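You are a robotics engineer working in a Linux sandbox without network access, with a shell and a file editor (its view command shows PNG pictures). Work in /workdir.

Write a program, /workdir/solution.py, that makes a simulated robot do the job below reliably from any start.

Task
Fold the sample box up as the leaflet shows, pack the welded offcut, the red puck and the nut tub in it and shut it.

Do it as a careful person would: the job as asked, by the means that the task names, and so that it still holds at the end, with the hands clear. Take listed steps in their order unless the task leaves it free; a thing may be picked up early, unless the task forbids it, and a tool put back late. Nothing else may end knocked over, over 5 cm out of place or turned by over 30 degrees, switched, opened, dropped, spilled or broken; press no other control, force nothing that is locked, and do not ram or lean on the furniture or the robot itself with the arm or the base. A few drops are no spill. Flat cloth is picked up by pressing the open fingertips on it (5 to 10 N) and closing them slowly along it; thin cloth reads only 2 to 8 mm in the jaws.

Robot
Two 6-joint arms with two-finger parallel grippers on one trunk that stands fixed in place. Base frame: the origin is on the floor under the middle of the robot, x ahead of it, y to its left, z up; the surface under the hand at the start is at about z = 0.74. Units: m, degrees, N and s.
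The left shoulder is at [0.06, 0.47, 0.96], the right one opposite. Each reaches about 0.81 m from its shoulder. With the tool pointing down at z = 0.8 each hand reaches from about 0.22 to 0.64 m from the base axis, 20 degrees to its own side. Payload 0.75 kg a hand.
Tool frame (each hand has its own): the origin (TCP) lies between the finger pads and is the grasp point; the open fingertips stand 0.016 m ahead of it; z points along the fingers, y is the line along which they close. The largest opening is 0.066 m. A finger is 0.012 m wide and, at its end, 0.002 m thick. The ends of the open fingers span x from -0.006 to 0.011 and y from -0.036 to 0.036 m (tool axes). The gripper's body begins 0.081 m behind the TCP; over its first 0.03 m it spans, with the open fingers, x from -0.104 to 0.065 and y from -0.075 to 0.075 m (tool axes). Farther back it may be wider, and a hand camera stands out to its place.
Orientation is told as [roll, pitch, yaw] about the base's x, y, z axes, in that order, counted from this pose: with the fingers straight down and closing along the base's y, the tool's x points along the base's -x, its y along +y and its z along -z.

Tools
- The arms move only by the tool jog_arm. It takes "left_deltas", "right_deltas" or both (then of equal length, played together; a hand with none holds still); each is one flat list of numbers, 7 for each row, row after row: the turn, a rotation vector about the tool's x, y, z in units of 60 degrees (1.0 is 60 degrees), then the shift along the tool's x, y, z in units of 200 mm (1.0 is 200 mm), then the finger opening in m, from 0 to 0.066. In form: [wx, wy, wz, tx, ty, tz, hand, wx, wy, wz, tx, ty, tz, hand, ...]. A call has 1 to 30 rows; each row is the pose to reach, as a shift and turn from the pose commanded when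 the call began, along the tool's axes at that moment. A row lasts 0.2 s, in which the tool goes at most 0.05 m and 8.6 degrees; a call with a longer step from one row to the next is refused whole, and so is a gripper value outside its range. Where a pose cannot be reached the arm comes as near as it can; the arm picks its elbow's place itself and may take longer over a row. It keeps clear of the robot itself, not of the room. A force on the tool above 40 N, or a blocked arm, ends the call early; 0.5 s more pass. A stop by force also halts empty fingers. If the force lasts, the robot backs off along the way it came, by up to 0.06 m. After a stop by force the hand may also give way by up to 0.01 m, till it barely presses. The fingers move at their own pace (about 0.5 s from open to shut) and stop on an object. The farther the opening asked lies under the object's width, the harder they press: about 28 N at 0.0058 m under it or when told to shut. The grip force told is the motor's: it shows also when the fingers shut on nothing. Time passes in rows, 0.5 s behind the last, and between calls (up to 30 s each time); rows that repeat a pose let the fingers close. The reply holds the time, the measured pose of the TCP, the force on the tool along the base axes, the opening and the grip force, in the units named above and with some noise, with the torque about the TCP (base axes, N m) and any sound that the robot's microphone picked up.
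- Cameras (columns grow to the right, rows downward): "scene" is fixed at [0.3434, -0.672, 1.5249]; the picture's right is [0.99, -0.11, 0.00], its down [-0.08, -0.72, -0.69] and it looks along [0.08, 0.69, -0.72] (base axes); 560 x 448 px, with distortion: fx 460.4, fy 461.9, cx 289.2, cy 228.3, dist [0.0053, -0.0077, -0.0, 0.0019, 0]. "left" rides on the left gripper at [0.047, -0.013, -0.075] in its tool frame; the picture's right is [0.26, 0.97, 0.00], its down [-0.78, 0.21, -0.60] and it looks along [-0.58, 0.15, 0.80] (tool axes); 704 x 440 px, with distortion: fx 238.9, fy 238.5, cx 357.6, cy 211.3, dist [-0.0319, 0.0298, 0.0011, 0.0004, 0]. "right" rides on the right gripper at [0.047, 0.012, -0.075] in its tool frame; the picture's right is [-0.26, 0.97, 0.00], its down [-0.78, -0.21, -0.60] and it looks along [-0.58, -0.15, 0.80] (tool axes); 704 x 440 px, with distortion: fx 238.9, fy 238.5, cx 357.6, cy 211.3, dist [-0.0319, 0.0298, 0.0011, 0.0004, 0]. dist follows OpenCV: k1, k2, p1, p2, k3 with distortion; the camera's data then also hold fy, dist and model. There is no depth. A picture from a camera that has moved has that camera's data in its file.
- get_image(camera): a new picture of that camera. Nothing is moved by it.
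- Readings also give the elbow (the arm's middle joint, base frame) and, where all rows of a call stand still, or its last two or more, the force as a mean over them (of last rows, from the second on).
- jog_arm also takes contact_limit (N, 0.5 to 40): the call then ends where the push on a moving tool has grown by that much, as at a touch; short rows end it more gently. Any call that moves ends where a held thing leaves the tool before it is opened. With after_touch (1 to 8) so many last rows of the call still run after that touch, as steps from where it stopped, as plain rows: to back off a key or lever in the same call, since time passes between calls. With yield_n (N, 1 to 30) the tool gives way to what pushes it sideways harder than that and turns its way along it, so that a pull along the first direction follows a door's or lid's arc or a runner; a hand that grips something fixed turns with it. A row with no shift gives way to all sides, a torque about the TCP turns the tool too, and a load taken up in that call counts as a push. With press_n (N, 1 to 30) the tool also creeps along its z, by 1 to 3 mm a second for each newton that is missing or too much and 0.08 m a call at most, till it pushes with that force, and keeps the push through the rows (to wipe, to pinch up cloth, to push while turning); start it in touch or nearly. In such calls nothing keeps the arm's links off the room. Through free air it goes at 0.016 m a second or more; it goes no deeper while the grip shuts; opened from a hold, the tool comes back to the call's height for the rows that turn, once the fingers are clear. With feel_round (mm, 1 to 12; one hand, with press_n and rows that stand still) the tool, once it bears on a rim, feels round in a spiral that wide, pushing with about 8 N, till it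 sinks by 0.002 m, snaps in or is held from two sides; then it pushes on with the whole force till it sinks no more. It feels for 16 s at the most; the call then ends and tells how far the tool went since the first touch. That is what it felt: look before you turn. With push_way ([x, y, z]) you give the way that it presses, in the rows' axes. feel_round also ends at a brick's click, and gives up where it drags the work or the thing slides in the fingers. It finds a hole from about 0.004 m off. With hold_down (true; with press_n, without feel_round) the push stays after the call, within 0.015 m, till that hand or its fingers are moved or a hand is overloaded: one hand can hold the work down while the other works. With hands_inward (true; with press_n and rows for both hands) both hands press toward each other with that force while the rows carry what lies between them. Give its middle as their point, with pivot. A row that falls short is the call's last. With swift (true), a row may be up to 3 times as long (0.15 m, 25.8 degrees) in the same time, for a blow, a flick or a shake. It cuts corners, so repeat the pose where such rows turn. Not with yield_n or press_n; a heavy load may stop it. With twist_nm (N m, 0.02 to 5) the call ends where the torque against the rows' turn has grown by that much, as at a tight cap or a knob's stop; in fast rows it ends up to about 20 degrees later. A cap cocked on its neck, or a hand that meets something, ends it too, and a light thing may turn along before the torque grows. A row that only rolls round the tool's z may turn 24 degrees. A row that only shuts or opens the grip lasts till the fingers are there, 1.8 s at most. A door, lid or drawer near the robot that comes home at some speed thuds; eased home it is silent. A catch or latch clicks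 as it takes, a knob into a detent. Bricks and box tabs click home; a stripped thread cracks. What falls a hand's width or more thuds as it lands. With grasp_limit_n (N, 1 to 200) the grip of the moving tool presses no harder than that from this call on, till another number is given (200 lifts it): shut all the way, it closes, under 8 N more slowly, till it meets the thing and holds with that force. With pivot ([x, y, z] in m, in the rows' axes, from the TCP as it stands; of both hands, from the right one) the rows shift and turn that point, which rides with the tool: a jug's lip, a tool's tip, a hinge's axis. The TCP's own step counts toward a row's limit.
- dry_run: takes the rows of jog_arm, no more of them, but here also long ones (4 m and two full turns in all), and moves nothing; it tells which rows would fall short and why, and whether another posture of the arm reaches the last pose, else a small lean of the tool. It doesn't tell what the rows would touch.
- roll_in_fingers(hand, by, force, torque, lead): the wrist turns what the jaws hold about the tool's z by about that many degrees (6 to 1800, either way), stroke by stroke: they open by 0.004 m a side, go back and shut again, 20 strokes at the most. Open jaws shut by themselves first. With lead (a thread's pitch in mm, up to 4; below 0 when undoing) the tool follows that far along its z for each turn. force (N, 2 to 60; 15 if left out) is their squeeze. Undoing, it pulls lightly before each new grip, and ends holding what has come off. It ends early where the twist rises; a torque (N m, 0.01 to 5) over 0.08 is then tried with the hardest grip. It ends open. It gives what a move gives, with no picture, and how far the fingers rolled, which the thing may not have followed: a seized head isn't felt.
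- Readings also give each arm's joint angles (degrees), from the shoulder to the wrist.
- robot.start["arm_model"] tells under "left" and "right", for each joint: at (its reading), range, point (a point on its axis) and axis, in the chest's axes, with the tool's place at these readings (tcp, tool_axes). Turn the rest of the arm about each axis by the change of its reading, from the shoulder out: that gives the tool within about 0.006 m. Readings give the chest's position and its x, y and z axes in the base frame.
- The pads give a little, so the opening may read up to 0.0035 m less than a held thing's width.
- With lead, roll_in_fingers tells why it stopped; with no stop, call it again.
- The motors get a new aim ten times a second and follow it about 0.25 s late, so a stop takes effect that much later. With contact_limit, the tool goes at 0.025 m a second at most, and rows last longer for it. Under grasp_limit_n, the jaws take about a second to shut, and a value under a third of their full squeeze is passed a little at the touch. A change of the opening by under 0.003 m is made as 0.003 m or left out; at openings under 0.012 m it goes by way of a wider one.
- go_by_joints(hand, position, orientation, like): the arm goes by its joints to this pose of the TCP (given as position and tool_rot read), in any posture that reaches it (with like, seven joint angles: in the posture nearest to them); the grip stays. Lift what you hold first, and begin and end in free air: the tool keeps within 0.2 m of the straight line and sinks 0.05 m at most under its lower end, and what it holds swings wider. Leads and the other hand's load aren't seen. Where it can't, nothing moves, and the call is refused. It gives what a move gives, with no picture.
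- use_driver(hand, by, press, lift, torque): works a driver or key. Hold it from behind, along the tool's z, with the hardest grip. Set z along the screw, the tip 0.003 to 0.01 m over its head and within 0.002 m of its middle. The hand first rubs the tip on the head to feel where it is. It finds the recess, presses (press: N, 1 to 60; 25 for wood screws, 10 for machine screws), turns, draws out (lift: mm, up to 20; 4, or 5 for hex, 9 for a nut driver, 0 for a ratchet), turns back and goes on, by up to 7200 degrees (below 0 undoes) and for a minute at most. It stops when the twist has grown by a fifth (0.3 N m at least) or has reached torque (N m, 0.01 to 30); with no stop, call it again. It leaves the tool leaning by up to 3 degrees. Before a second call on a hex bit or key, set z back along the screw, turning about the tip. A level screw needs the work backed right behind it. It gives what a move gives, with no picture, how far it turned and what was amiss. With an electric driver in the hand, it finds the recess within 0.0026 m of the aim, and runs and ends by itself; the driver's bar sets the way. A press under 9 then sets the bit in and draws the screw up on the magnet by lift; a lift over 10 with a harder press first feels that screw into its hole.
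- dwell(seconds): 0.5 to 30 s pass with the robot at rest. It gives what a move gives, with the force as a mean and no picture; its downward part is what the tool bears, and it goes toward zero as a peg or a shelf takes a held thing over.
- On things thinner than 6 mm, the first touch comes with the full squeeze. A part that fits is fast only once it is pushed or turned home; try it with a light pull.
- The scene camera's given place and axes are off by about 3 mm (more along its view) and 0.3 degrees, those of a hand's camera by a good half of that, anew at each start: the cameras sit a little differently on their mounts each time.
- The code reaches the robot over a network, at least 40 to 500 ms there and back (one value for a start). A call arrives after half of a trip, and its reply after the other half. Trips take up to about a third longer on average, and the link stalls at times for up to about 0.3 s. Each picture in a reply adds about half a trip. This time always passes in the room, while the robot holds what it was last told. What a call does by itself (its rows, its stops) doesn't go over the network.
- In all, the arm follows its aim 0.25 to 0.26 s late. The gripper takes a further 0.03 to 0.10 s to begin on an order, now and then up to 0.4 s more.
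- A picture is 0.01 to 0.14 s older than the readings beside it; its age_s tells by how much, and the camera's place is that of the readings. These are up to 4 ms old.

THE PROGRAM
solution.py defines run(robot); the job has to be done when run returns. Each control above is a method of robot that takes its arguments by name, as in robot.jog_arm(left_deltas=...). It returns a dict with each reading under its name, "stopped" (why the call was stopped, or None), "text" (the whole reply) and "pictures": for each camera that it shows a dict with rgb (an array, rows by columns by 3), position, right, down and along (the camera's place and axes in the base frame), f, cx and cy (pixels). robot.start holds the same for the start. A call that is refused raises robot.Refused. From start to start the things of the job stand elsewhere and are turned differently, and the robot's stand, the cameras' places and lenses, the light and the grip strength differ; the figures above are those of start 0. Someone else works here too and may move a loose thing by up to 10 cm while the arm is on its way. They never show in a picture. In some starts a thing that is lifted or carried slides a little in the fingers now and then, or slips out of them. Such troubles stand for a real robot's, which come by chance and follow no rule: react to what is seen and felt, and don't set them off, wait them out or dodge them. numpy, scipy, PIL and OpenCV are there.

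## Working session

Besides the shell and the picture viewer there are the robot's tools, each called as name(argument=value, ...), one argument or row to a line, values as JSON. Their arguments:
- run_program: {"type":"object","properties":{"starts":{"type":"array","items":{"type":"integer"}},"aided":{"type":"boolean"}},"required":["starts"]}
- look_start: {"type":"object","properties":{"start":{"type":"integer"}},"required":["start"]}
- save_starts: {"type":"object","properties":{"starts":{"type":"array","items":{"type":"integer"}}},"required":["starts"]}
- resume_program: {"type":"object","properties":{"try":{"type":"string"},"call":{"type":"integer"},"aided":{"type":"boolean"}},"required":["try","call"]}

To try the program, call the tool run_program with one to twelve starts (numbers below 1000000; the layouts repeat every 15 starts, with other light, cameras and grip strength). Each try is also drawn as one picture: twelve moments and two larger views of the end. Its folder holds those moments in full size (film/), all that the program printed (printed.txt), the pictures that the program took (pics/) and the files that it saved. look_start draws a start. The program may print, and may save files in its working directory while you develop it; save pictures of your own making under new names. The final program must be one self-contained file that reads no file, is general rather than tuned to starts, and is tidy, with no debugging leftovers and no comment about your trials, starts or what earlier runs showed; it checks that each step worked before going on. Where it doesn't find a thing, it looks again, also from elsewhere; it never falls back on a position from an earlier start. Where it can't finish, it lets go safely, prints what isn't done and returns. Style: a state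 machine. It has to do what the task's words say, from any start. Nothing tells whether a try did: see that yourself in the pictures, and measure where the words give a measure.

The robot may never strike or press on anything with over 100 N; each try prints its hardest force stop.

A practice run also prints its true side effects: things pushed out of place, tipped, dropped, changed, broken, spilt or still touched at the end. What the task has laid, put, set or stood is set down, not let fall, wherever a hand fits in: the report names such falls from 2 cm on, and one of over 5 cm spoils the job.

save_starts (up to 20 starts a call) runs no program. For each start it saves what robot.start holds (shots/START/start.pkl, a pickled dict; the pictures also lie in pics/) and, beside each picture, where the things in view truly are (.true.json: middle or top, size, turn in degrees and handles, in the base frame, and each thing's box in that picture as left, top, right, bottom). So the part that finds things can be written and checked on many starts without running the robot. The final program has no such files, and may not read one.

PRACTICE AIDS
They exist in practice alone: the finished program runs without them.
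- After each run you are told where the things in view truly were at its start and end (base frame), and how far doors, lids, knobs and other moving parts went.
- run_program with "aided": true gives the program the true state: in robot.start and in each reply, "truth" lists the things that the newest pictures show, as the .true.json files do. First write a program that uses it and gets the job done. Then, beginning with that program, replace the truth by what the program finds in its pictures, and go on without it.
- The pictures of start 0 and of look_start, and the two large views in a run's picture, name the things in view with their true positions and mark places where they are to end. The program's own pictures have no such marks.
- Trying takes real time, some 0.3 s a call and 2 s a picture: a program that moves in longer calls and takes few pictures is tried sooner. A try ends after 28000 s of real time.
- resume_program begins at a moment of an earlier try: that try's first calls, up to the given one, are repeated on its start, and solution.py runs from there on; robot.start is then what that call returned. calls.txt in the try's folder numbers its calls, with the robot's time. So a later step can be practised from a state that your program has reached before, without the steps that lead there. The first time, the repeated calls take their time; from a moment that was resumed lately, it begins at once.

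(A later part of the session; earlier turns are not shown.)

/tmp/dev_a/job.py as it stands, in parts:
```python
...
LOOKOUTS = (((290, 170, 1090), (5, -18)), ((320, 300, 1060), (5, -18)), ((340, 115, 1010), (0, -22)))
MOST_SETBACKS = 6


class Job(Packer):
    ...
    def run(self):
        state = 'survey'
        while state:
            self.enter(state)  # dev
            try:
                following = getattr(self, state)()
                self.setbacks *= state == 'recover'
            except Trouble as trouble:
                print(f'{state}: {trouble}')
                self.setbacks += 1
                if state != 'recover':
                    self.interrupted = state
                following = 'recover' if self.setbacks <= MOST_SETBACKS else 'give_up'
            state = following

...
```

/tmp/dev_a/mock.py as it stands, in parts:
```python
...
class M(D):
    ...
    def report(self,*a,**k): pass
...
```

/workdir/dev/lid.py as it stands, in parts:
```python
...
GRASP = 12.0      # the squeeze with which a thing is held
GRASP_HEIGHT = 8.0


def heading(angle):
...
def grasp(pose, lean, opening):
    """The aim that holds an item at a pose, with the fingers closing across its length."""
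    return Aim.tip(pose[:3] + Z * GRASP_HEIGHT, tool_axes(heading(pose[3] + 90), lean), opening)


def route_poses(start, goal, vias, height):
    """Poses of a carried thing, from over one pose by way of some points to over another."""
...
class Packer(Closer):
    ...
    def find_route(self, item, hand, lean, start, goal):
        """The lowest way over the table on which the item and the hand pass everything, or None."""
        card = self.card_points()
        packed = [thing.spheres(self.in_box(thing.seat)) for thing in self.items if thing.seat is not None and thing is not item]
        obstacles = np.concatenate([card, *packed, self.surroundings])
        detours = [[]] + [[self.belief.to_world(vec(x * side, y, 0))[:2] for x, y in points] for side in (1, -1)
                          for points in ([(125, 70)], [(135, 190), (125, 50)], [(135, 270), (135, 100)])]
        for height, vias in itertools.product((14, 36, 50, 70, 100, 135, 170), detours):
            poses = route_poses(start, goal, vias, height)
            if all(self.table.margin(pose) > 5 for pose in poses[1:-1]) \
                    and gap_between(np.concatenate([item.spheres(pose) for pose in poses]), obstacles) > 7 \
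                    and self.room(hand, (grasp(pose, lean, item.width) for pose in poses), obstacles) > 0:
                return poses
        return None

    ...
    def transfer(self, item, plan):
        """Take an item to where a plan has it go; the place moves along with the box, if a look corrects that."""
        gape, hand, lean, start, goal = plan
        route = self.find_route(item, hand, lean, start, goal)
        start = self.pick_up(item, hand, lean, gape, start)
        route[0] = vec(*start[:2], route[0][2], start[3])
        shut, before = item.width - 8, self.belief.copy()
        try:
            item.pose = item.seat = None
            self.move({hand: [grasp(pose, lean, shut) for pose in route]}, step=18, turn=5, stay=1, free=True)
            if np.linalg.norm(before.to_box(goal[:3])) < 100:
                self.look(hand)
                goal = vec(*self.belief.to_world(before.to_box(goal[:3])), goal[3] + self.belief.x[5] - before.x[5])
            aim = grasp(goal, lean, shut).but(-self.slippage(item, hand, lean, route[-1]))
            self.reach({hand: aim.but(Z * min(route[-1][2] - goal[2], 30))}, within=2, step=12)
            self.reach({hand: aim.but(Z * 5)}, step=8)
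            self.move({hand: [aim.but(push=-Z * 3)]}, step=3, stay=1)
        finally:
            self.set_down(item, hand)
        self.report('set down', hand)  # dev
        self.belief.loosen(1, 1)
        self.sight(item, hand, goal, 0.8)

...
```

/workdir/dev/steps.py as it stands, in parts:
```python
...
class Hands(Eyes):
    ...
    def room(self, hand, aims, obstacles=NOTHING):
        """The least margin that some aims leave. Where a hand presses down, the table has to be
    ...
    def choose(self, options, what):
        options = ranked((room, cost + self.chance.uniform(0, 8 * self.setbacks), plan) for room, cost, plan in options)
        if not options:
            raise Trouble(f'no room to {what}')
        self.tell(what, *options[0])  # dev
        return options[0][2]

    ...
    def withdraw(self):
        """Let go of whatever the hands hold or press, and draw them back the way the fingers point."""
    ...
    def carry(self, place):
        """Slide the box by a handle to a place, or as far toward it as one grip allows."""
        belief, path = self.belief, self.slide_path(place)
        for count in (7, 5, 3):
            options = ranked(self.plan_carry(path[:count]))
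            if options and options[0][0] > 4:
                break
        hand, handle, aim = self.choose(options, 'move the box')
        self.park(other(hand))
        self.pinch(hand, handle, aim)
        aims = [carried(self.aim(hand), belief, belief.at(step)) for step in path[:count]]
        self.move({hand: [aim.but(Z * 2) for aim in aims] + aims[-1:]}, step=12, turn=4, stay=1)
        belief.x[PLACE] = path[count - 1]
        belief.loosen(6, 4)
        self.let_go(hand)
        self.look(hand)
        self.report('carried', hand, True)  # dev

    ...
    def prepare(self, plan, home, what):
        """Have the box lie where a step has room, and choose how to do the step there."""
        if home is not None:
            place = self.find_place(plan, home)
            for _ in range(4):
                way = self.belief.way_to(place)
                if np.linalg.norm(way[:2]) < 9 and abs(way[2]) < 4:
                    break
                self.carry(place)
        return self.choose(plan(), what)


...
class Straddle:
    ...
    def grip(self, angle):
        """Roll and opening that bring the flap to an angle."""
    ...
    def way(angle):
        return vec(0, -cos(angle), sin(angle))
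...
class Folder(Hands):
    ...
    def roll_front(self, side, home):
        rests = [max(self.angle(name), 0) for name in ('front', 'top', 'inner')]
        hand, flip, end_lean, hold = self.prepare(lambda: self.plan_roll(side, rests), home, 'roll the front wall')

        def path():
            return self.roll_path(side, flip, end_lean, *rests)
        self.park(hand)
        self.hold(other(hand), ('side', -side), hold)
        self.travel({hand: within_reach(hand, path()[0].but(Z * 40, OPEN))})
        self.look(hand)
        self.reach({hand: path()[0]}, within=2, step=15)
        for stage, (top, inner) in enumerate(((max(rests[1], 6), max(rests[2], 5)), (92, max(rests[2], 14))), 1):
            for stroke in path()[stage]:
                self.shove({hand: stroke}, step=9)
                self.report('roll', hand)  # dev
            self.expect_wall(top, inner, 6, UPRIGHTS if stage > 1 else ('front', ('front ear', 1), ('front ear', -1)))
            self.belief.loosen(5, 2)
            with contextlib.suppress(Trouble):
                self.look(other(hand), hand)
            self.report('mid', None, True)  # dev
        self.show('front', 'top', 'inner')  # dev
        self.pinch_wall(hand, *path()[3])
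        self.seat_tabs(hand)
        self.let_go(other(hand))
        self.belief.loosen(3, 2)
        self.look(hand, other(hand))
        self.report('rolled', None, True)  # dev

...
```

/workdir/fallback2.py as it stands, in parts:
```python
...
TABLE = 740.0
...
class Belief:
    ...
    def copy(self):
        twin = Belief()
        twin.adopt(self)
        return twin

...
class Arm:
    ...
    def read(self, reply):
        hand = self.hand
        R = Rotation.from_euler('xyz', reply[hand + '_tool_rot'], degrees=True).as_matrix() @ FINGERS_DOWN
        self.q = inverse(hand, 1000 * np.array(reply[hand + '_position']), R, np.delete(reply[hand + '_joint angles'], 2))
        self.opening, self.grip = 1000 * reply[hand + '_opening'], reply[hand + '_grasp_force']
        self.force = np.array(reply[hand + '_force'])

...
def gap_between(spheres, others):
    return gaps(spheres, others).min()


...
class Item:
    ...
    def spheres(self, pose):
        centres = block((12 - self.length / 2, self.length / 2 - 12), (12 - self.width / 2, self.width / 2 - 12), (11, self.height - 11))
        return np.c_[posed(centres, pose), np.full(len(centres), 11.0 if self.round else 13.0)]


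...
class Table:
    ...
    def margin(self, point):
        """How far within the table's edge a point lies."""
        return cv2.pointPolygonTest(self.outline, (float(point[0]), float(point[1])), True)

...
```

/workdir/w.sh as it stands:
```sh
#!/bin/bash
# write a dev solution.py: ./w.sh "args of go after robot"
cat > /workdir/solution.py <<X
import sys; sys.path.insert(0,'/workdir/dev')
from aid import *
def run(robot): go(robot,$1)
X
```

```bash
cd /workdir/dev; for m in core sight steps lid job; do cp $m.py ${m}_v4.py; done
python3 - <<'X'
import re
def sub(f,a,b):
    s=open(f).read(); assert s.count(a)==1,(f,a,s.count(a)); open(f,'w').write(s.replace(a,b))
sub('steps.py','''        """Slide the box by a handle to a place, or as far toward it as one grip allows."""
''','''        """Slide the box by a handle to a place, or as far toward it as one grip allows. Returns whether there was a grip."""
''')
sub('steps.py','''        hand, handle, aim = self.choose(options, 'move the box')
''','''        if not options:
            return False
        hand, handle, aim = self.choose(options, 'move the box')
''')
sub('steps.py','''                if np.linalg.norm(way[:2]) < 9 and abs(way[2]) < 4:
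                    break
                self.carry(place)
''','''                if (np.linalg.norm(way[:2]) < 9 and abs(way[2]) < 4) or not self.carry(place):
                    break
''')
sub('lid.py','''GRASP_HEIGHT = 8.0
''','''GRASP_HEIGHT = 8.0
CARRYING_HEIGHTS = (14, 36, 50, 70, 100, 135, 170)
''')
sub('lid.py','''        """The lowest way over the table on which the item and the hand pass everything, or None."""
''','''        """The lowest way over the table on which the item and the hand pass everything, or None. It rises as late as it safely can."""
''')
sub('lid.py','''        for height, vias in itertools.product((14, 36, 50, 70, 100, 135, 170), detours):
            poses = route_poses(start, goal, vias, height)
            if all(self.table.margin(pose) > 5 for pose in poses[1:-1]) \\
                    and gap_between(np.concatenate([item.spheres(pose) for pose in poses]), obstacles) > 7 \\
                    and self.room(hand, (grasp(pose, lean, item.width) for pose in poses), obstacles) > 0:
                return poses
''','''
        def is_clear(poses, gap):
            return gap_between(np.concatenate([item.spheres(pose) for pose in poses]), obstacles) > gap \\
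                and self.room(hand, (grasp(pose, lean, item.width) for pose in poses), obstacles) > gap - 7
        for height, vias in itertools.product(CARRYING_HEIGHTS, detours):
            poses, low = (route_poses(start, goal, vias, level) for level in (height, CARRYING_HEIGHTS[0]))
            if all(self.table.margin(pose) > 5 for pose in poses[1:-1]) and is_clear(poses, 7):
                rise = next(k for k, pose in enumerate(poses) if pose is poses[-1] or not is_clear(np.linspace(low[k], pose, 4), 20))
                return low[:rise] + poses[max(rise - 1, 0):]
''')
sub('job.py','''MOST_SETBACKS = 6
''','''MOST_SETBACKS = 6
SETBACKS = Trouble, ValueError, cv2.error   # the last two are raised where a fit breaks down on a poor picture
''')
sub('job.py','''            except Trouble as trouble:''','''            except SETBACKS as trouble:''')
sub('job.py','''        with contextlib.suppress(Trouble):
            self.withdraw()''','''        with contextlib.suppress(*SETBACKS):
            self.withdraw()''')
X
grep -n -A22 "def carry" steps.py; sed -n 14,24p aid.py; sed -n 92,115p aid.py
```

```text
269:    def carry(self, place):
270-        """Slide the box by a handle to a place, or as far toward it as one grip allows. Returns whether there was a grip."""
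271-        belief, path = self.belief, self.slide_path(place)
272-        for count in (7, 5, 3):
273-            options = ranked(self.plan_carry(path[:count]))
274-            if options and options[0][0] > 4:
275-                break
276-        if not options:
277-            return False
278-        hand, handle, aim = self.choose(options, 'move the box')
279-        self.park(other(hand))
280-        self.pinch(hand, handle, aim)
281-        aims = [carried(self.aim(hand), belief, belief.at(step)) for step in path[:count]]
282-        self.move({hand: [aim.but(Z * 2) for aim in aims] + aims[-1:]}, step=12, turn=4, stay=1)
283-        belief.x[PLACE] = path[count - 1]
284-        belief.loosen(6, 4)
285-        self.let_go(hand)
286-        self.look(hand)
287-        self.report('carried', hand, True)  # dev
288-
289-    def lies_at(self, place):
290-        way = self.belief.way_to(place)
291-        return np.linalg.norm(way[:2]) < 20 and abs(way[2]) < 7
    cv2.imwrite(path,im)
class Dev:
    """mixin: logging, truth, saved shots, resume"""
    n=0; T={}; now=0; stop_at=None
    def call(self,control,**kw):
        r=super().call(control,**kw); self.n+=1; self.now=r.get('time',self.now)
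        if r.get('truth'): self.T={**self.T,**{t['name'].replace('sample box ',''):t for t in r['truth']}}
        ex={k:v for k,v in r.items() if k not in KNOWN and not k.startswith(('left_','right_')) and 'joints allow' not in k}
        if ex or r.get('stopped'): print('   !!',self.n,str(r.get('stopped') or ex)[:150])
        return r
    def view(self,camera):
    def enter(self,state):
        print(f'== {state} n={self.n} t={self.now:.0f} cpu={time.process_time():.0f}',flush=True); self.save(state)
        if state==self.stop_at: raise StopIteration
    def save(self,state=''):
        pickle.dump({k:v for k,v in self.__dict__.items() if k not in ('robot','stop_at')},open(f'state_{self.n:03d}.pkl','wb'))
    def load(self,path): self.__dict__.update(pickle.load(open('/workdir/runs/'+path,'rb')))
class D(Dev,Job): pass
def go(robot,state=None,path=None,stop_at=None,cls=D,most=6,**attrs):
    import job; job.MOST_SETBACKS=most
    try:
        if path and '/' not in path:
            d=path+'_'+os.getcwd().split('_')[-1]; n=re.search(rf'== {state} n=(\d+)',open(f'/workdir/runs/{d}/printed.txt').read())[1]; path=f'{d}/state_{int(n):03d}.pkl'
        if path: b=cls.__new__(cls); b.robot=robot; b.load(path)
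        else: b=cls(robot)
        b.stop_at=stop_at; b.__dict__.update(attrs)
        if state:
            name='survey'; b.survey=lambda:(b.__dict__.pop('survey'),state)[1]; b.enter=lambda s:b.__dict__.pop('enter')
        b.run()
    except StopIteration: pass
    except Exception:
        import traceback; print(traceback.format_exc()[-1100:])
    print(' '*3000)
```

```bash
cd /workdir/dev; python3 - <<'X'
def sub(f,a,b):
    s=open(f).read(); assert s.count(a)==1,(f,a,s.count(a)); open(f,'w').write(s.replace(a,b))
sub('steps.py','''        self.report('carried', hand, True)  # dev
''','''        self.report('carried', hand, True)  # dev
        return True
''')
sub('lid.py','obstacles) > gap - 7','obstacles) > 0')
sub('lid.py','''            poses, low = (route_poses(start, goal, vias, level) for level in (height, CARRYING_HEIGHTS[0]))
''','''            poses = route_poses(start, goal, vias, height)
''')
sub('lid.py','''                rise = next(k for k, pose in enumerate(poses) if pose is poses[-1] or not is_clear(np.linspace(low[k], pose, 4), 20))
''','''                low = route_poses(start, goal, vias, CARRYING_HEIGHTS[0])[:-1]
                rise = next((k for k, ends in enumerate(zip(low, poses)) if not is_clear(np.linspace(*ends, 4), 20)), len(low))
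''')
sub('lid.py','''        shut, before = item.width - 8, self.belief.copy()
''','''        print('   route heights', [round(pose[2] - TABLE) for pose in route])  # dev
        shut, before = item.width - 8, self.belief.copy()
''')
X
(timeout 560 python3 mock.py 0 1 2>&1 | grep -E "route|Not done|folded|Error|Trace|^[a-z_]+: " | cut -c1-150) & (timeout 560 python3 mock.py 5 8 2>&1 | grep -E "route|Not done|folded|Error|Trace|^[a-z_]+: " | cut -c1-150); wait
```

```text
5 edge [280, 280] leaf 640    route heights [14, 14, 14, 14]
[405 -45 28] bend_side 14;[405 -40 25] fold_flap 13;[410 -20 -22] pack_box 14;[410 -20 -22] pack_weldedoffcut 14;   route heights [14, 14, 14, 14, 50,
   route heights [14, 14, 14, 14, 14, 14, 14, 50, 50, 50, 50]
   route heights [14, 14, 14, 14, 14, 50, 50, 50, 50, 50, 50, 50, 50, 50]
The box is folded, packed and shut.
8 edge [214, 218] leaf 625    route heights [14, 14, 14, 14, 14]
[405 45 -208] bend_side 14;[405 40 -205] fold_flap 13;[410 20 -158] pack_box 13;   route heights [14, 14, 14, 50, 50, 50, 50, 50, 50, 50, 50, 50, 50]
   route heights [14, 14, 14, 14, 14, 14, 50, 50, 50, 50, 50, 50, 50, 50, 50]
[410 20 -158] pack_nuttub 13;   route heights [14, 14, 14, 14, 14, 50, 50, 50, 50, 50]
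The box is folded, packed and shut.
0 edge [268, 279] leaf 730    route heights [14, 14, 14, 14, 14, 14]
[405 45 152] bend_side 14;[405 40 155] fold_flap 13;[410 20 202] pack_box 13;   route heights [14, 14, 14, 14, 14, 14, 50, 50, 50, 50, 50, 50, 50, 50]
   route heights [14, 14, 14, 14, 14, 14, 14, 50, 50, 50, 50, 50, 50, 50, 50, 50, 50]
[410 20 202] pack_nuttub 13;   route heights [14, 14, 14, 14, 14, 14, 50, 50, 50, 50]
The box is folded, packed and shut.
1 edge [364, 221] leaf 420    route heights [14, 14, 14, 14, 14, 14, 14]
   route heights [14, 14, 14, 14, 14, 14, 14, 14, 14, 14, 14, 14, 14, 14]
[441 147 34] foldanear 10;[441 147 34] fold_frontear 10;[405 -40 25] fold_flap 13;[410 -20 -22] pack_box 14;[410 -20 -22] pack_weldedoffcut 14;   rout
   route heights [14, 50, 50, 50, 50, 50, 50]
   route heights [14, 14, 14, 14, 14, 14, 14, 14, 14, 50, 50, 50, 50, 50, 50]
The box is folded, packed and shut.
```

```bash
cd /workdir; ./w.sh "most=6"; cat solution.py
```

```text
import sys; sys.path.insert(0,'/workdir/dev')
from aid import *
def run(robot): go(robot,most=6)
```

run_program(
  starts=[96,97,98,99,100,101,102,103,104,105,106,107],
  aided=true,
)

```text
start 96: the program ran to its end; ended at 1166 s after 645 calls; force stops 0; side effects: none; picture: runs/085_start96/film.png
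truly, at the start (base frame, m): sample box middle [0.429, -0.058, 0.741], turned 32.0 degrees; welded offcut middle [0.474, -0.252, 0.751], turned -65.0 degrees; sample box inside top [0.429, -0.057, 0.743], turned 32.0 degrees; red puck middle [0.511, -0.323, 0.75], turned 6.0 degrees; nut tub middle [0.405, 0.323, 0.753], turned -2.0 degrees; sample box left front ear middle [0.384, -0.179, 0.741], turned to 0.0 degrees (shut 90.0, open 0.0); sample box left lid wing middle [0.27, 0.022, 0.741], turned to 0.0 degrees (shut 90.0, open 0.0); sample box lid middle [0.35, 0.069, 0.741], turned to -0.0 degrees (shut 90.0, open 0.0); sample box left side middle [0.342, -0.113, 0.741], turned to 0.0 degrees (shut 90.0, open 0.0); sample box lid flap middle [0.314, 0.127, 0.741], turned to 0.0 degrees (shut 90.0, open 0.0); sample box left back ear middle [0.302, -0.047, 0.741], turned to 0.0 degrees (shut 90.0, open 0.0); sample box back wall middle [0.388, 0.008, 0.741], turned to -0.0 degrees (shut 90.0, open 0.0); sample box wall top middle [0.482, -0.143, 0.741], turned to -0.0 degrees (shut 90.0, open 0.0); sample box front wall middle [0.471, -0.124, 0.741], turned to -0.0 degrees (shut 90.0, open 0.0); sample box inner wall middle [0.494, -0.161, 0.741], turned to 0.0 degrees (shut 90.0, open 0.0); sample box right lid wing middle [0.427, 0.121, 0.741], turned to 0.0 degrees (shut 90.0, open 0.0)
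truly, at the end (base frame, m): sample box inside top [0.411, -0.016, 0.743], turned -22.0 degrees; sample box wall top middle [0.389, -0.07, 0.779], turned to 83.5 degrees (shut 90.0, open 0.0); sample box front wall middle [0.388, -0.073, 0.76], turned to 89.2 degrees (shut 90.0, open 0.0); sample box inner wall middle [0.391, -0.066, 0.761], turned to 95.3 degrees (shut 90.0, open 0.0); sample box left back ear middle [0.374, 0.058, 0.76], turned to 89.2 degrees (shut 90.0, open 0.0); sample box lid flap middle [0.392, -0.062, 0.759], turned to 82.7 degrees (shut 90.0, open 0.0); sample box back wall middle [0.433, 0.038, 0.76], turned to 86.4 degrees (shut 90.0, open 0.0); sample box left lid wing middle [0.339, 0.018, 0.762], turned to 89.6 degrees (shut 90.0, open 0.0); sample box left side middle [0.333, 0.014, 0.76], turned to 89.7 degrees (shut 90.0, open 0.0); sample box lid middle [0.413, -0.011, 0.776], turned to 96.4 degrees (shut 90.0, open 0.0); sample box right side middle [0.488, -0.05, 0.76], turned to 89.7 degrees (shut 90.0, open 0.0)
truly, parts that move: sample box left front ear turns from 90 (shut) to 0 (open) degrees: 0 at the start, -46.5 to 147.1 on the way, 89.4 at the end; sample box left lid wing turns from 90 (shut) to 0 (open) degrees: 0 at the start, 0 to 172 on the way, 89.6 at the end; sample box lid turns from 90 (shut) to 0 (open) degrees: -0 at the start, -4.3 to 96.4 on the way, 96.4 at the end; sample box left side turns from 90 (shut) to 0 (open) degrees: 0 at the start, -1.3 to 141.7 on the way, 89.7 at the end; sample box lid flap turns from 90 (shut) to 0 (open) degrees: 0 at the start, 0 to 105.6 on the way, 82.7 at the end; sample box left back ear turns from 90 (shut) to 0 (open) degrees: 0 at the start, -15.2 to 172 on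 the way, 89.2 at the end; sample box back wall turns from 90 (shut) to 0 (open) degrees: -0 at the start, -10.3 to 90.8 on the way, 86.4 at the end; sample box wall top turns from 90 (shut) to 0 (open) degrees: -0 at the start, -0.8 to 98.7 on the way, 83.5 at the end

start 97: the program ran to its end; ended at 1261 s after 694 calls; force stops 0; side effects: none; picture: runs/085_start97/film.png
truly, at the start (base frame, m): sample box middle [0.46, 0.015, 0.741], turned -164.0 degrees; welded offcut middle [0.392, -0.385, 0.751], turned 136.0 degrees; sample box inside top [0.461, 0.013, 0.743], turned -164.0 degrees; red puck middle [0.39, -0.243, 0.75], turned 54.0 degrees; nut tub middle [0.341, 0.311, 0.753], turned 23.0 degrees; sample box right front ear middle [0.34, 0.063, 0.741], turned to 0.0 degrees (shut 90.0, open 0.0); sample box wall top middle [0.433, 0.111, 0.741], turned to -0.0 degrees (shut 90.0, open 0.0); sample box right side middle [0.361, -0.013, 0.741], turned to 0.0 degrees (shut 90.0, open 0.0); sample box front wall middle [0.439, 0.09, 0.741], turned to -0.0 degrees (shut 90.0, open 0.0); sample box inner wall middle [0.427, 0.132, 0.741], turned to 0.0 degrees (shut 90.0, open 0.0); sample box right back ear middle [0.383, -0.087, 0.741], turned to 0.0 degrees (shut 90.0, open 0.0); sample box left front ear middle [0.537, 0.118, 0.741], turned to 0.0 degrees (shut 90.0, open 0.0); sample box back wall middle [0.481, -0.06, 0.741], turned to -0.0 degrees (shut 90.0, open 0.0); sample box left side middle [0.559, 0.043, 0.741], turned to 0.0 degrees (shut 90.0, open 0.0); sample box right lid wing middle [0.412, -0.157, 0.741], turned to 0.0 degrees (shut 90.0, open 0.0); sample box left back ear middle [0.579, -0.031, 0.741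], turned to 0.0 degrees (shut 90.0, open 0.0)
truly, at the end (base frame, m): sample box inside top [0.411, 0.017, 0.743], turned -157.0 degrees; sample box wall top middle [0.389, 0.07, 0.779], turned to 84.2 degrees (shut 90.0, open 0.0); sample box front wall middle [0.387, 0.073, 0.76], turned to 89.2 degrees (shut 90.0, open 0.0); sample box inner wall middle [0.39, 0.067, 0.761], turned to 94.7 degrees (shut 90.0, open 0.0); sample box lid flap middle [0.392, 0.062, 0.759], turned to 82.5 degrees (shut 90.0, open 0.0); sample box back wall middle [0.433, -0.037, 0.76], turned to 86.3 degrees (shut 90.0, open 0.0); sample box right lid wing middle [0.339, -0.017, 0.762], turned to 90.3 degrees (shut 90.0, open 0.0); sample box right side middle [0.333, -0.014, 0.76], turned to 89.7 degrees (shut 90.0, open 0.0); sample box lid middle [0.413, 0.012, 0.776], turned to 96.5 degrees (shut 90.0, open 0.0); sample box left side middle [0.488, 0.051, 0.76], turned to 89.7 degrees (shut 90.0, open 0.0)
truly, parts that move: sample box right front ear turns from 90 (shut) to 0 (open) degrees: 0 at the start, -56.1 to 150.4 on the way, 89.5 at the end; sample box wall top turns from 90 (shut) to 0 (open) degrees: -0 at the start, -0.7 to 98.2 on the way, 84.2 at the end; sample box right side turns from 90 (shut) to 0 (open) degrees: 0 at the start, -2.3 to 141.2 on the way, 89.7 at the end; sample box front wall turns from 90 (shut) to 0 (open) degrees: -0 at the start, -0 to 91.8 on the way, 89.2 at the end; sample box inner wall turns from 90 (shut) to 0 (open) degrees: 0 at the start, -1.1 to 109.3 on the way, 94.7 at the end; sample box right back ear turns from 90 (shut) to 0 (open) degrees: 0 at the start, -14.2 to 172 on the way, 89.2 at the end; sample box left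 front ear turns from 90 (shut) to 0 (open) degrees: 0 at the start, -3.8 to 156.8 on the way, 89.4 at the end; sample box back wall turns from 90 (shut) to 0 (open) degrees: -0 at the start, -8.8 to 90.9 on the way, 86.3 at the end

start 98: the program ran to its end; ended at 1211 s after 665 calls; force stops 0; side effects: none; picture: runs/085_start98/film.png
truly, at the start (base frame, m): sample box middle [0.421, -0.052, 0.741], turned -138.0 degrees; welded offcut middle [0.294, -0.25, 0.751], turned 89.0 degrees; sample box inside top [0.422, -0.053, 0.743], turned -138.0 degrees; red puck middle [0.301, -0.36, 0.75], turned -86.0 degrees; nut tub middle [0.37, 0.282, 0.753], turned 61.0 degrees; sample box inner wall middle [0.34, 0.038, 0.741], turned to 0.0 degrees (shut 90.0, open 0.0); sample box wall top middle [0.354, 0.022, 0.741], turned to -0.0 degrees (shut 90.0, open 0.0); sample box front wall middle [0.369, 0.006, 0.741], turned to -0.0 degrees (shut 90.0, open 0.0); sample box left front ear middle [0.445, 0.075, 0.741], turned to 0.0 degrees (shut 90.0, open 0.0); sample box right front ear middle [0.293, -0.062, 0.741], turned to -0.0 degrees (shut 90.0, open 0.0); sample box right back ear middle [0.397, -0.177, 0.741], turned to 0.0 degrees (shut 90.0, open 0.0); sample box left side middle [0.497, 0.017, 0.741], turned to 0.0 degrees (shut 90.0, open 0.0); sample box right lid wing middle [0.455, -0.227, 0.741], turned to 0.0 degrees (shut 90.0, open 0.0); sample box right side middle [0.345, -0.12, 0.741], turned to 0.0 degrees (shut 90.0, open 0.0); sample box back wall middle [0.473, -0.109, 0.741], turned to -0.0 degrees (shut 90.0, open 0.0); sample box left back ear middle [0.549, -0.04, 0.741], turned to 0.0 degrees (shut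 90.0, open 0.0)
truly, at the end (base frame, m): sample box inside top [0.415, 0.016, 0.743], turned -158.0 degrees; sample box wall top middle [0.394, 0.07, 0.779], turned to 83.6 degrees (shut 90.0, open 0.0); sample box front wall middle [0.393, 0.073, 0.76], turned to 89.3 degrees (shut 90.0, open 0.0); sample box inner wall middle [0.395, 0.066, 0.761], turned to 96.8 degrees (shut 90.0, open 0.0); sample box lid flap middle [0.397, 0.062, 0.758], turned to 81.1 degrees (shut 90.0, open 0.0); sample box back wall middle [0.436, -0.038, 0.76], turned to 87.2 degrees (shut 90.0, open 0.0); sample box right lid wing middle [0.342, -0.017, 0.762], turned to 89.6 degrees (shut 90.0, open 0.0); sample box right side middle [0.336, -0.013, 0.76], turned to 89.7 degrees (shut 90.0, open 0.0); sample box lid middle [0.417, 0.011, 0.775], turned to 96.3 degrees (shut 90.0, open 0.0); sample box left side middle [0.492, 0.048, 0.76], turned to 89.8 degrees (shut 90.0, open 0.0); sample box left lid wing middle [0.49, 0.042, 0.762], turned to 90.4 degrees (shut 90.0, open 0.0)
truly, parts that move: sample box inner wall turns from 90 (shut) to 0 (open) degrees: 0 at the start, -0.7 to 110.2 on the way, 96.8 at the end; sample box wall top turns from 90 (shut) to 0 (open) degrees: -0 at the start, -0.5 to 98.3 on the way, 83.6 at the end; sample box front wall turns from 90 (shut) to 0 (open) degrees: -0 at the start, -0 to 91.2 on the way, 89.3 at the end; sample box left front ear turns from 90 (shut) to 0 (open) degrees: 0 at the start, 0 to 158.7 on the way, 89.5 at the end; sample box right front ear turns from 90 (shut) to 0 (open) degrees: -0 at the start, -41.4 to 147.1 on the way, 89.5 at the end; sample box right back ear turns from 90 (shut) to 0 (open) degrees: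 0 at the start, -7.8 to 172 on the way, 89.2 at the end; sample box left side turns from 90 (shut) to 0 (open) degrees: 0 at the start, 0 to 122.9 on the way, 89.8 at the end; sample box right lid wing turns from 90 (shut) to 0 (open) degrees: 0 at the start, 0 to 172 on the way, 89.6 at the end

start 99: the program ran to its end; ended at 1546 s after 815 calls; force stops 3, the hardest at 40 N; side effects: none; picture: runs/085_start99/film.png
truly, at the start (base frame, m): sample box middle [0.453, 0.092, 0.741], turned -162.0 degrees; welded offcut middle [0.422, -0.229, 0.751], turned -126.0 degrees; sample box inside top [0.454, 0.091, 0.743], turned -162.0 degrees; red puck middle [0.487, -0.407, 0.75], turned -43.0 degrees; nut tub middle [0.321, 0.301, 0.753], turned 2.0 degrees; sample box front wall middle [0.429, 0.166, 0.741], turned to -0.0 degrees (shut 90.0, open 0.0); sample box wall top middle [0.422, 0.187, 0.741], turned to -0.0 degrees (shut 90.0, open 0.0); sample box right front ear middle [0.331, 0.135, 0.741], turned to -0.0 degrees (shut 90.0, open 0.0); sample box inner wall middle [0.415, 0.208, 0.741], turned to 0.0 degrees (shut 90.0, open 0.0); sample box right side middle [0.356, 0.06, 0.741], turned to 0.0 degrees (shut 90.0, open 0.0); sample box left front ear middle [0.526, 0.199, 0.741], turned to 0.0 degrees (shut 90.0, open 0.0); sample box back wall middle [0.478, 0.019, 0.741], turned to -0.0 degrees (shut 90.0, open 0.0); sample box right back ear middle [0.38, -0.013, 0.741], turned to 0.0 degrees (shut 90.0, open 0.0); sample box left side middle [0.551, 0.125, 0.741], turned to 0.0 degrees (shut 90.0, open 0.0); sample box left back ear middle [0.574, 0.051, 0.741], turned to 0.0 degrees (shut 90.0, open 0.0);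 sample box lid middle [0.5, -0.05, 0.741], turned to -0.0 degrees (shut 90.0, open 0.0)
truly, at the end (base frame, m): sample box middle [0.42, 0.019, 0.741], turned -156.0 degrees; welded offcut middle [0.357, 0.021, 0.754], turned -155.0 degrees; sample box inside top [0.421, 0.018, 0.743], turned -156.0 degrees; red puck middle [0.428, -0.005, 0.753], turned 18.0 degrees; nut tub middle [0.453, 0.038, 0.756], turned 4.0 degrees; sample box wall top middle [0.397, 0.071, 0.779], turned to 83.0 degrees (shut 90.0, open 0.0); sample box lid flap middle [0.401, 0.061, 0.789], turned to 87.3 degrees (shut 90.0, open 0.0); sample box front wall middle [0.395, 0.073, 0.76], turned to 89.1 degrees (shut 90.0, open 0.0); sample box inner wall middle [0.398, 0.067, 0.761], turned to 95.8 degrees (shut 90.0, open 0.0); sample box right lid wing middle [0.35, -0.018, 0.778], turned to 89.5 degrees (shut 90.0, open 0.0); sample box right side middle [0.343, -0.015, 0.76], turned to 89.6 degrees (shut 90.0, open 0.0); sample box back wall middle [0.445, -0.036, 0.76], turned to 83.6 degrees (shut 90.0, open 0.0); sample box lid middle [0.424, 0.01, 0.79], turned to 83.3 degrees (shut 90.0, open 0.0); sample box left lid wing middle [0.494, 0.048, 0.778], turned to 91.9 degrees (shut 90.0, open 0.0); sample box left side middle [0.497, 0.054, 0.76], turned to 88.9 degrees (shut 90.0, open 0.0)
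truly, parts that move: sample box front wall turns from 90 (shut) to 0 (open) degrees: -0 at the start, -0 to 91.4 on the way, 89.1 at the end; sample box wall top turns from 90 (shut) to 0 (open) degrees: -0 at the start, -0.8 to 95.3 on the way, 83 at the end; sample box right front ear turns from 90 (shut) to 0 (open) degrees: -0 at the start, -50.5 to 149.8 on the way, 89.5 at the end; sample box inner wall turns from 90 (shut) to 0 (open) degrees: 0 at the start, -0.7 to 102.9 on the way, 95.8 at the end; sample box right side turns from 90 (shut) to 0 (open) degrees: 0 at the start, -1.3 to 141.8 on the way, 89.6 at the end; sample box left front ear turns from 90 (shut) to 0 (open) degrees: 0 at the start, -3.3 to 159 on the way, 89.4 at the end; sample box back wall turns from 90 (shut) to 0 (open) degrees: -0 at the start, -9.2 to 90.8 on the way, 83.6 at the end; sample box right back ear turns from 90 (shut) to 0 (open) degrees: 0 at the start, -15.7 to 166.7 on the way, 88.9 at the end

start 100: the program ran to its end; ended at 1415 s after 681 calls; force stops 0; side effects: none; picture: runs/085_start100/film.png
truly, at the start (base frame, m): sample box middle [0.404, 0.152, 0.741], turned -160.0 degrees; welded offcut middle [0.351, -0.224, 0.751], turned 65.0 degrees; sample box inside top [0.405, 0.151, 0.743], turned -160.0 degrees; red puck middle [0.477, -0.282, 0.75], turned 1.0 degrees; nut tub middle [0.42, 0.345, 0.753], turned 13.0 degrees; sample box wall top middle [0.371, 0.246, 0.741], turned to -0.0 degrees (shut 90.0, open 0.0); sample box inner wall middle [0.364, 0.266, 0.741], turned to 0.0 degrees (shut 90.0, open 0.0); sample box front wall middle [0.378, 0.226, 0.741], turned to -0.0 degrees (shut 90.0, open 0.0);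 sample box left front ear middle [0.474, 0.26, 0.741], turned to 0.0 degrees (shut 90.0, open 0.0); sample box left side middle [0.501, 0.187, 0.741], turned to 0.0 degrees (shut 90.0, open 0.0); sample box right front ear middle [0.281, 0.192, 0.741], turned to -0.0 degrees (shut 90.0, open 0.0); sample box right side middle [0.307, 0.118, 0.741], turned to 0.0 degrees (shut 90.0, open 0.0); sample box right lid wing middle [0.368, -0.023, 0.741], turned to 0.0 degrees (shut 90.0, open 0.0); sample box back wall middle [0.43, 0.079, 0.741], turned to -0.0 degrees (shut 90.0, open 0.0); sample box left back ear middle [0.526, 0.114, 0.741], turned to 0.0 degrees (shut 90.0, open 0.0); sample box lid flap middle [0.477, -0.054, 0.741], turned to 0.0 degrees (shut 90.0, open 0.0)
truly, at the end (base frame, m): sample box inside top [0.412, 0.017, 0.743], turned -158.0 degrees; sample box wall top middle [0.39, 0.071, 0.779], turned to 82.0 degrees (shut 90.0, open 0.0); sample box front wall middle [0.389, 0.074, 0.76], turned to 89.2 degrees (shut 90.0, open 0.0); sample box inner wall middle [0.392, 0.067, 0.761], turned to 96.9 degrees (shut 90.0, open 0.0); sample box lid flap middle [0.394, 0.063, 0.758], turned to 81.9 degrees (shut 90.0, open 0.0); sample box back wall middle [0.434, -0.037, 0.76], turned to 86.4 degrees (shut 90.0, open 0.0); sample box right lid wing middle [0.34, -0.017, 0.762], turned to 90.1 degrees (shut 90.0, open 0.0); sample box right side middle [0.334, -0.013, 0.76], turned to 90.0 degrees (shut 90.0, open 0.0); sample box lid middle [0.414, 0.012, 0.775], turned to 97.1 degrees (shut 90.0, open 0.0); sample box left side middle [0.489, 0.051, 0.76], turned to 89.9 degrees (shut 90.0, open 0.0)
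truly, parts that move: sample box wall top turns from 90 (shut) to 0 (open) degrees: -0 at the start, -1 to 98.6 on the way, 82 at the end; sample box inner wall turns from 90 (shut) to 0 (open) degrees: 0 at the start, -0.9 to 109.2 on the way, 96.9 at the end; sample box front wall turns from 90 (shut) to 0 (open) degrees: -0 at the start, -0 to 91.3 on the way, 89.2 at the end; sample box left front ear turns from 90 (shut) to 0 (open) degrees: 0 at the start, -3.6 to 156 on the way, 89.5 at the end; sample box left side turns from 90 (shut) to 0 (open) degrees: 0 at the start, 0 to 136.1 on the way, 89.9 at the end; sample box right front ear turns from 90 (shut) to 0 (open) degrees: -0 at the start, -55.6 to 148.5 on the way, 89.5 at the end; sample box right side turns from 90 (shut) to 0 (open) degrees: 0 at the start, -1.1 to 142.9 on the way, 90 at the end; sample box right lid wing turns from 90 (shut) to 0 (open) degrees: 0 at the start, 0 to 172 on the way, 90.1 at the end

start 101: the program ran to its end; ended at 1247 s after 686 calls; force stops 1, the hardest at 40 N; side effects: none; picture: runs/085_start101/film.png
truly, at the start (base frame, m): sample box middle [0.406, -0.003, 0.741], turned -168.0 degrees; welded offcut middle [0.278, -0.22, 0.751], turned 113.0 degrees; sample box inside top [0.407, -0.005, 0.743], turned -168.0 degrees; red puck middle [0.441, -0.344, 0.75], turned -112.0 degrees; nut tub middle [0.282, 0.275, 0.753], turned 23.0 degrees; sample box wall top middle [0.386, 0.095, 0.741], turned to -0.0 degrees (shut 90.0, open 0.0); sample box front wall middle [0.391, 0.073, 0.741], turned to -0.0 degrees (shut 90.0, open 0.0); sample box right front ear middle [0.29, 0.053, 0.741], turned to -0.0 degrees (shut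 90.0, open 0.0); sample box inner wall middle [0.382, 0.116, 0.741], turned to 0.0 degrees (shut 90.0, open 0.0); sample box right side middle [0.306, -0.024, 0.741], turned to 0.0 degrees (shut 90.0, open 0.0); sample box left front ear middle [0.491, 0.095, 0.741], turned to 0.0 degrees (shut 90.0, open 0.0); sample box lid flap middle [0.451, -0.217, 0.741], turned to 0.0 degrees (shut 90.0, open 0.0); sample box left side middle [0.507, 0.018, 0.741], turned to 0.0 degrees (shut 90.0, open 0.0); sample box back wall middle [0.422, -0.079, 0.741], turned to -0.0 degrees (shut 90.0, open 0.0); sample box right back ear middle [0.322, -0.099, 0.741], turned to 0.0 degrees (shut 90.0, open 0.0); sample box lid middle [0.437, -0.15, 0.741], turned to -0.0 degrees (shut 90.0, open 0.0)
truly, at the end (base frame, m): sample box inside top [0.41, 0.021, 0.743], turned -158.0 degrees; sample box wall top middle [0.388, 0.075, 0.779], turned to 82.4 degrees (shut 90.0, open 0.0); sample box front wall middle [0.387, 0.078, 0.76], turned to 89.2 degrees (shut 90.0, open 0.0); sample box inner wall middle [0.39, 0.071, 0.761], turned to 96.4 degrees (shut 90.0, open 0.0); sample box lid flap middle [0.391, 0.067, 0.758], turned to 82.1 degrees (shut 90.0, open 0.0); sample box back wall middle [0.432, -0.033, 0.76], turned to 86.4 degrees (shut 90.0, open 0.0); sample box lid middle [0.412, 0.016, 0.775], turned to 97.0 degrees (shut 90.0, open 0.0); sample box right lid wing middle [0.338, -0.012, 0.762], turned to 90.2 degrees (shut 90.0, open 0.0); sample box left side middle [0.487, 0.054, 0.76], turned to 89.9 degrees (shut 90.0, open 0.0); sample box right side middle [0.331, -0.009, 0.76], turned to 89.9 degrees (shut 90.0, open 0.0)
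truly, parts that move: sample box wall top turns from 90 (shut) to 0 (open) degrees: -0 at the start, -0.8 to 98.7 on the way, 82.4 at the end; sample box front wall turns from 90 (shut) to 0 (open) degrees: -0 at the start, -0 to 91.1 on the way, 89.2 at the end; sample box right front ear turns from 90 (shut) to 0 (open) degrees: -0 at the start, -52.1 to 150.6 on the way, 89.5 at the end; sample box inner wall turns from 90 (shut) to 0 (open) degrees: 0 at the start, -0.7 to 109.5 on the way, 96.4 at the end; sample box right side turns from 90 (shut) to 0 (open) degrees: 0 at the start, -0.8 to 141.7 on the way, 89.9 at the end; sample box left front ear turns from 90 (shut) to 0 (open) degrees: 0 at the start, -3.6 to 153.8 on the way, 89.5 at the end; sample box lid flap turns from 90 (shut) to 0 (open) degrees: 0 at the start, 0 to 95.8 on the way, 82.1 at the end; sample box left side turns from 90 (shut) to 0 (open) degrees: 0 at the start, 0 to 136.1 on the way, 89.9 at the end

start 102: the program ran to its end; ended at 1392 s after 672 calls; force stops 0; side effects: none; picture: runs/085_start102/film.png
truly, at the start (base frame, m): sample box middle [0.411, 0.074, 0.741], turned -138.0 degrees; welded offcut middle [0.362, -0.333, 0.751], turned -20.0 degrees; sample box inside top [0.412, 0.073, 0.743], turned -138.0 degrees; red puck middle [0.411, -0.239, 0.75], turned 31.0 degrees; nut tub middle [0.333, 0.288, 0.753], turned 63.0 degrees; sample box right lid wing middle [0.446, -0.101, 0.741], turned to 0.0 degrees (shut 90.0, open 0.0); sample box right back ear middle [0.388, -0.052, 0.741], turned to 0.0 degrees (shut 90.0, open 0.0); sample box lid middle [0.513, -0.037, 0.741], turned to -0.0 degrees (shut 90.0, open 0.0); sample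 box right side middle [0.335, 0.005, 0.741], turned to 0.0 degrees (shut 90.0, open 0.0); sample box lid flap middle [0.558, -0.087, 0.741], turned to 0.0 degrees (shut 90.0, open 0.0); sample box back wall middle [0.464, 0.017, 0.741], turned to -0.0 degrees (shut 90.0, open 0.0); sample box right front ear middle [0.283, 0.063, 0.741], turned to -0.0 degrees (shut 90.0, open 0.0); sample box left lid wing middle [0.583, 0.024, 0.741], turned to 0.0 degrees (shut 90.0, open 0.0); sample box inner wall middle [0.33, 0.164, 0.741], turned to 0.0 degrees (shut 90.0, open 0.0); sample box wall top middle [0.344, 0.148, 0.741], turned to -0.0 degrees (shut 90.0, open 0.0); sample box front wall middle [0.359, 0.132, 0.741], turned to -0.0 degrees (shut 90.0, open 0.0)
truly, at the end (base frame, m): sample box inside top [0.418, 0.019, 0.743], turned -157.0 degrees; sample box wall top middle [0.396, 0.072, 0.779], turned to 82.6 degrees (shut 90.0, open 0.0); sample box front wall middle [0.395, 0.075, 0.76], turned to 89.3 degrees (shut 90.0, open 0.0); sample box inner wall middle [0.398, 0.069, 0.761], turned to 96.8 degrees (shut 90.0, open 0.0); sample box lid flap middle [0.4, 0.065, 0.759], turned to 81.8 degrees (shut 90.0, open 0.0); sample box back wall middle [0.441, -0.035, 0.76], turned to 86.3 degrees (shut 90.0, open 0.0); sample box right lid wing middle [0.347, -0.015, 0.762], turned to 90.5 degrees (shut 90.0, open 0.0); sample box right side middle [0.34, -0.012, 0.76], turned to 89.9 degrees (shut 90.0, open 0.0); sample box lid middle [0.421, 0.014, 0.776], turned to 96.5 degrees (shut 90.0, open 0.0); sample box left side middle [0.495, 0.053, 0.76], turned to 89.7 degrees (shut 90.0, open 0.0)
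truly, parts that move: sample box right lid wing turns from 90 (shut) to 0 (open) degrees: 0 at the start, 0 to 172 on the way, 90.5 at the end; sample box right back ear turns from 90 (shut) to 0 (open) degrees: 0 at the start, -8.7 to 172 on the way, 89.2 at the end; sample box lid turns from 90 (shut) to 0 (open) degrees: -0 at the start, -4.4 to 96.5 on the way, 96.5 at the end; sample box right side turns from 90 (shut) to 0 (open) degrees: 0 at the start, -1.5 to 138.6 on the way, 89.9 at the end; sample box lid flap turns from 90 (shut) to 0 (open) degrees: 0 at the start, 0 to 97.2 on the way, 81.8 at the end; sample box back wall turns from 90 (shut) to 0 (open) degrees: -0 at the start, -9.6 to 90.9 on the way, 86.3 at the end; sample box right front ear turns from 90 (shut) to 0 (open) degrees: -0 at the start, -43.6 to 147.8 on the way, 89.5 at the end; sample box left lid wing turns from 90 (shut) to 0 (open) degrees: 0 at the start, 0 to 172 on the way, 91.4 at the end

start 103: the program ran to its end; ended at 1444 s after 650 calls; force stops 0; side effects: none; picture: runs/085_start103/film.png
truly, at the start (base frame, m): sample box middle [0.418, -0.005, 0.741], turned -11.0 degrees; welded offcut middle [0.452, -0.307, 0.751], turned 140.0 degrees; sample box inside top [0.418, -0.004, 0.743], turned -11.0 degrees; red puck middle [0.405, -0.23, 0.75], turned -86.0 degrees; nut tub middle [0.454, 0.294, 0.753], turned -41.0 degrees; sample box left back ear middle [0.333, 0.09, 0.741], turned to 0.0 degrees (shut 90.0, open 0.0); sample box left side middle [0.317, 0.015, 0.741], turned to 0.0 degrees (shut 90.0, open 0.0); sample box left lid wing middle [0.357, 0.163, 0.741], turned to 0.0 degrees (shut 90.0, open 0.0); sample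 box back wall middle [0.433, 0.071, 0.741], turned to -0.0 degrees (shut 90.0, open 0.0); sample box inner wall middle [0.394, -0.124, 0.741], turned to 0.0 degrees (shut 90.0, open 0.0); sample box lid middle [0.448, 0.142, 0.741], turned to -0.0 degrees (shut 90.0, open 0.0); sample box wall top middle [0.398, -0.103, 0.741], turned to -0.0 degrees (shut 90.0, open 0.0); sample box left front ear middle [0.302, -0.062, 0.741], turned to 0.0 degrees (shut 90.0, open 0.0); sample box right front ear middle [0.503, -0.102, 0.741], turned to -0.0 degrees (shut 90.0, open 0.0); sample box lid flap middle [0.461, 0.209, 0.741], turned to 0.0 degrees (shut 90.0, open 0.0); sample box front wall middle [0.402, -0.081, 0.741], turned to -0.0 degrees (shut 90.0, open 0.0)
truly, at the end (base frame, m): sample box inside top [0.413, -0.013, 0.743], turned -22.0 degrees; sample box wall top middle [0.391, -0.067, 0.779], turned to 81.8 degrees (shut 90.0, open 0.0); sample box front wall middle [0.39, -0.07, 0.76], turned to 89.2 degrees (shut 90.0, open 0.0); sample box inner wall middle [0.393, -0.063, 0.761], turned to 97.0 degrees (shut 90.0, open 0.0); sample box left back ear middle [0.374, 0.061, 0.76], turned to 89.2 degrees (shut 90.0, open 0.0); sample box lid flap middle [0.394, -0.059, 0.758], turned to 82.2 degrees (shut 90.0, open 0.0); sample box back wall middle [0.434, 0.041, 0.76], turned to 86.5 degrees (shut 90.0, open 0.0); sample box left lid wing middle [0.34, 0.02, 0.762], turned to 90.0 degrees (shut 90.0, open 0.0); sample box left side middle [0.334, 0.017, 0.76], turned to 89.9 degrees (shut 90.0, open 0.0); sample box lid middle [0.415, -0.008, 0.775], turned to 96.9 degrees (shut 90.0, open 0.0); sample box right side middle [0.49, -0.046, 0.76],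 turned to 89.9 degrees (shut 90.0, open 0.0); scrap tray middle [0.395, -0.67, 0.754], turned -90.0 degrees
truly, parts that move: sample box left back ear turns from 90 (shut) to 0 (open) degrees: 0 at the start, -9.6 to 169.9 on the way, 89.2 at the end; sample box left side turns from 90 (shut) to 0 (open) degrees: 0 at the start, -1.9 to 139 on the way, 89.9 at the end; sample box left lid wing turns from 90 (shut) to 0 (open) degrees: 0 at the start, 0 to 172 on the way, 90 at the end; sample box back wall turns from 90 (shut) to 0 (open) degrees: -0 at the start, -8.1 to 90.9 on the way, 86.5 at the end; sample box inner wall turns from 90 (shut) to 0 (open) degrees: 0 at the start, -0.7 to 102.7 on the way, 97 at the end; sample box lid turns from 90 (shut) to 0 (open) degrees: -0 at the start, -2.8 to 96.9 on the way, 96.9 at the end; sample box wall top turns from 90 (shut) to 0 (open) degrees: -0 at the start, -0.7 to 98.4 on the way, 81.8 at the end; sample box left front ear turns from 90 (shut) to 0 (open) degrees: 0 at the start, -54.1 to 148.8 on the way, 89.5 at the end

start 104: the program ran to its end; ended at 1511 s after 712 calls; force stops 1, the hardest at 40 N; side effects: none; picture: runs/085_start104/film.png
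truly, at the start (base frame, m): sample box middle [0.405, -0.04, 0.741], turned -19.0 degrees; welded offcut middle [0.337, -0.244, 0.751], turned 103.0 degrees; sample box inside top [0.406, -0.039, 0.743], turned -19.0 degrees; red puck middle [0.446, -0.245, 0.75], turned 137.0 degrees; nut tub middle [0.442, 0.289, 0.753], turned -36.0 degrees; sample box left back ear middle [0.334, 0.066, 0.741], turned to 0.0 degrees (shut 90.0, open 0.0); sample box left lid wing middle [0.368, 0.134, 0.741], turned to 0.0 degrees (shut 90.0, open 0.0); sample box left side middle [0.308, -0.006, 0.741], turned to 0.0 degrees (shut 90.0, open 0.0); sample box back wall middle [0.431, 0.033, 0.741], turned to -0.0 degrees (shut 90.0, open 0.0); sample box lid middle [0.455, 0.101, 0.741], turned to -0.0 degrees (shut 90.0, open 0.0); sample box lid flap middle [0.478, 0.165, 0.741], turned to 0.0 degrees (shut 90.0, open 0.0); sample box left front ear middle [0.283, -0.08, 0.741], turned to 0.0 degrees (shut 90.0, open 0.0); sample box right lid wing middle [0.544, 0.073, 0.741], turned to 0.0 degrees (shut 90.0, open 0.0); sample box right back ear middle [0.527, -0.002, 0.741], turned to 0.0 degrees (shut 90.0, open 0.0); sample box front wall middle [0.379, -0.114, 0.741], turned to -0.0 degrees (shut 90.0, open 0.0); sample box wall top middle [0.372, -0.134, 0.741], turned to -0.0 degrees (shut 90.0, open 0.0)
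truly, at the end (base frame, m): sample box inside top [0.41, -0.019, 0.743], turned -22.0 degrees; sample box wall top middle [0.388, -0.072, 0.779], turned to 84.3 degrees (shut 90.0, open 0.0); sample box front wall middle [0.387, -0.075, 0.76], turned to 89.2 degrees (shut 90.0, open 0.0); sample box inner wall middle [0.39, -0.069, 0.761], turned to 94.5 degrees (shut 90.0, open 0.0); sample box lid flap middle [0.392, -0.064, 0.759], turned to 82.5 degrees (shut 90.0, open 0.0); sample box left back ear middle [0.372, 0.055, 0.76], turned to 89.2 degrees (shut 90.0, open 0.0); sample box back wall middle [0.432, 0.036, 0.76], turned to 86.3 degrees (shut 90.0, open 0.0); sample box left lid wing middle [0.338, 0.015, 0.762], turned to 89.6 degrees (shut 90.0, open 0.0); sample box left side middle [0.331, 0.011, 0.76], turned to 89.7 degrees (shut 90.0, open 0.0); sample box lid middle [0.412, -0.014, 0.776], turned to 96.5 degrees (shut 90.0, open 0.0); sample box right side middle [0.487, -0.052, 0.76], turned to 89.7 degrees (shut 90.0, open 0.0); scrap tray middle [0.395, -0.67, 0.754], turned -90.0 degrees
truly, parts that move: sample box left back ear turns from 90 (shut) to 0 (open) degrees: 0 at the start, -16.8 to 172 on the way, 89.2 at the end; sample box left lid wing turns from 90 (shut) to 0 (open) degrees: 0 at the start, 0 to 172 on the way, 89.6 at the end; sample box left side turns from 90 (shut) to 0 (open) degrees: 0 at the start, -1.2 to 142.3 on the way, 89.7 at the end; sample box back wall turns from 90 (shut) to 0 (open) degrees: -0 at the start, -8.7 to 90.9 on the way, 86.3 at the end; sample box lid turns from 90 (shut) to 0 (open) degrees: -0 at the start, -3 to 96.5 on the way, 96.5 at the end; sample box lid flap turns from 90 (shut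) to 0 (open) degrees: 0 at the start, 0 to 102.1 on the way, 82.5 at the end; sample box left front ear turns from 90 (shut) to 0 (open) degrees: 0 at the start, -52.5 to 147 on the way, 89.4 at the end; sample box right lid wing turns from 90 (shut) to 0 (open) degrees: 0 at the start, 0 to 172 on the way, 91.9 at the end

start 105: the program ran to its end; ended at 1583 s after 805 calls; force stops 0; side effects: none; picture: runs/085_start105/film.png
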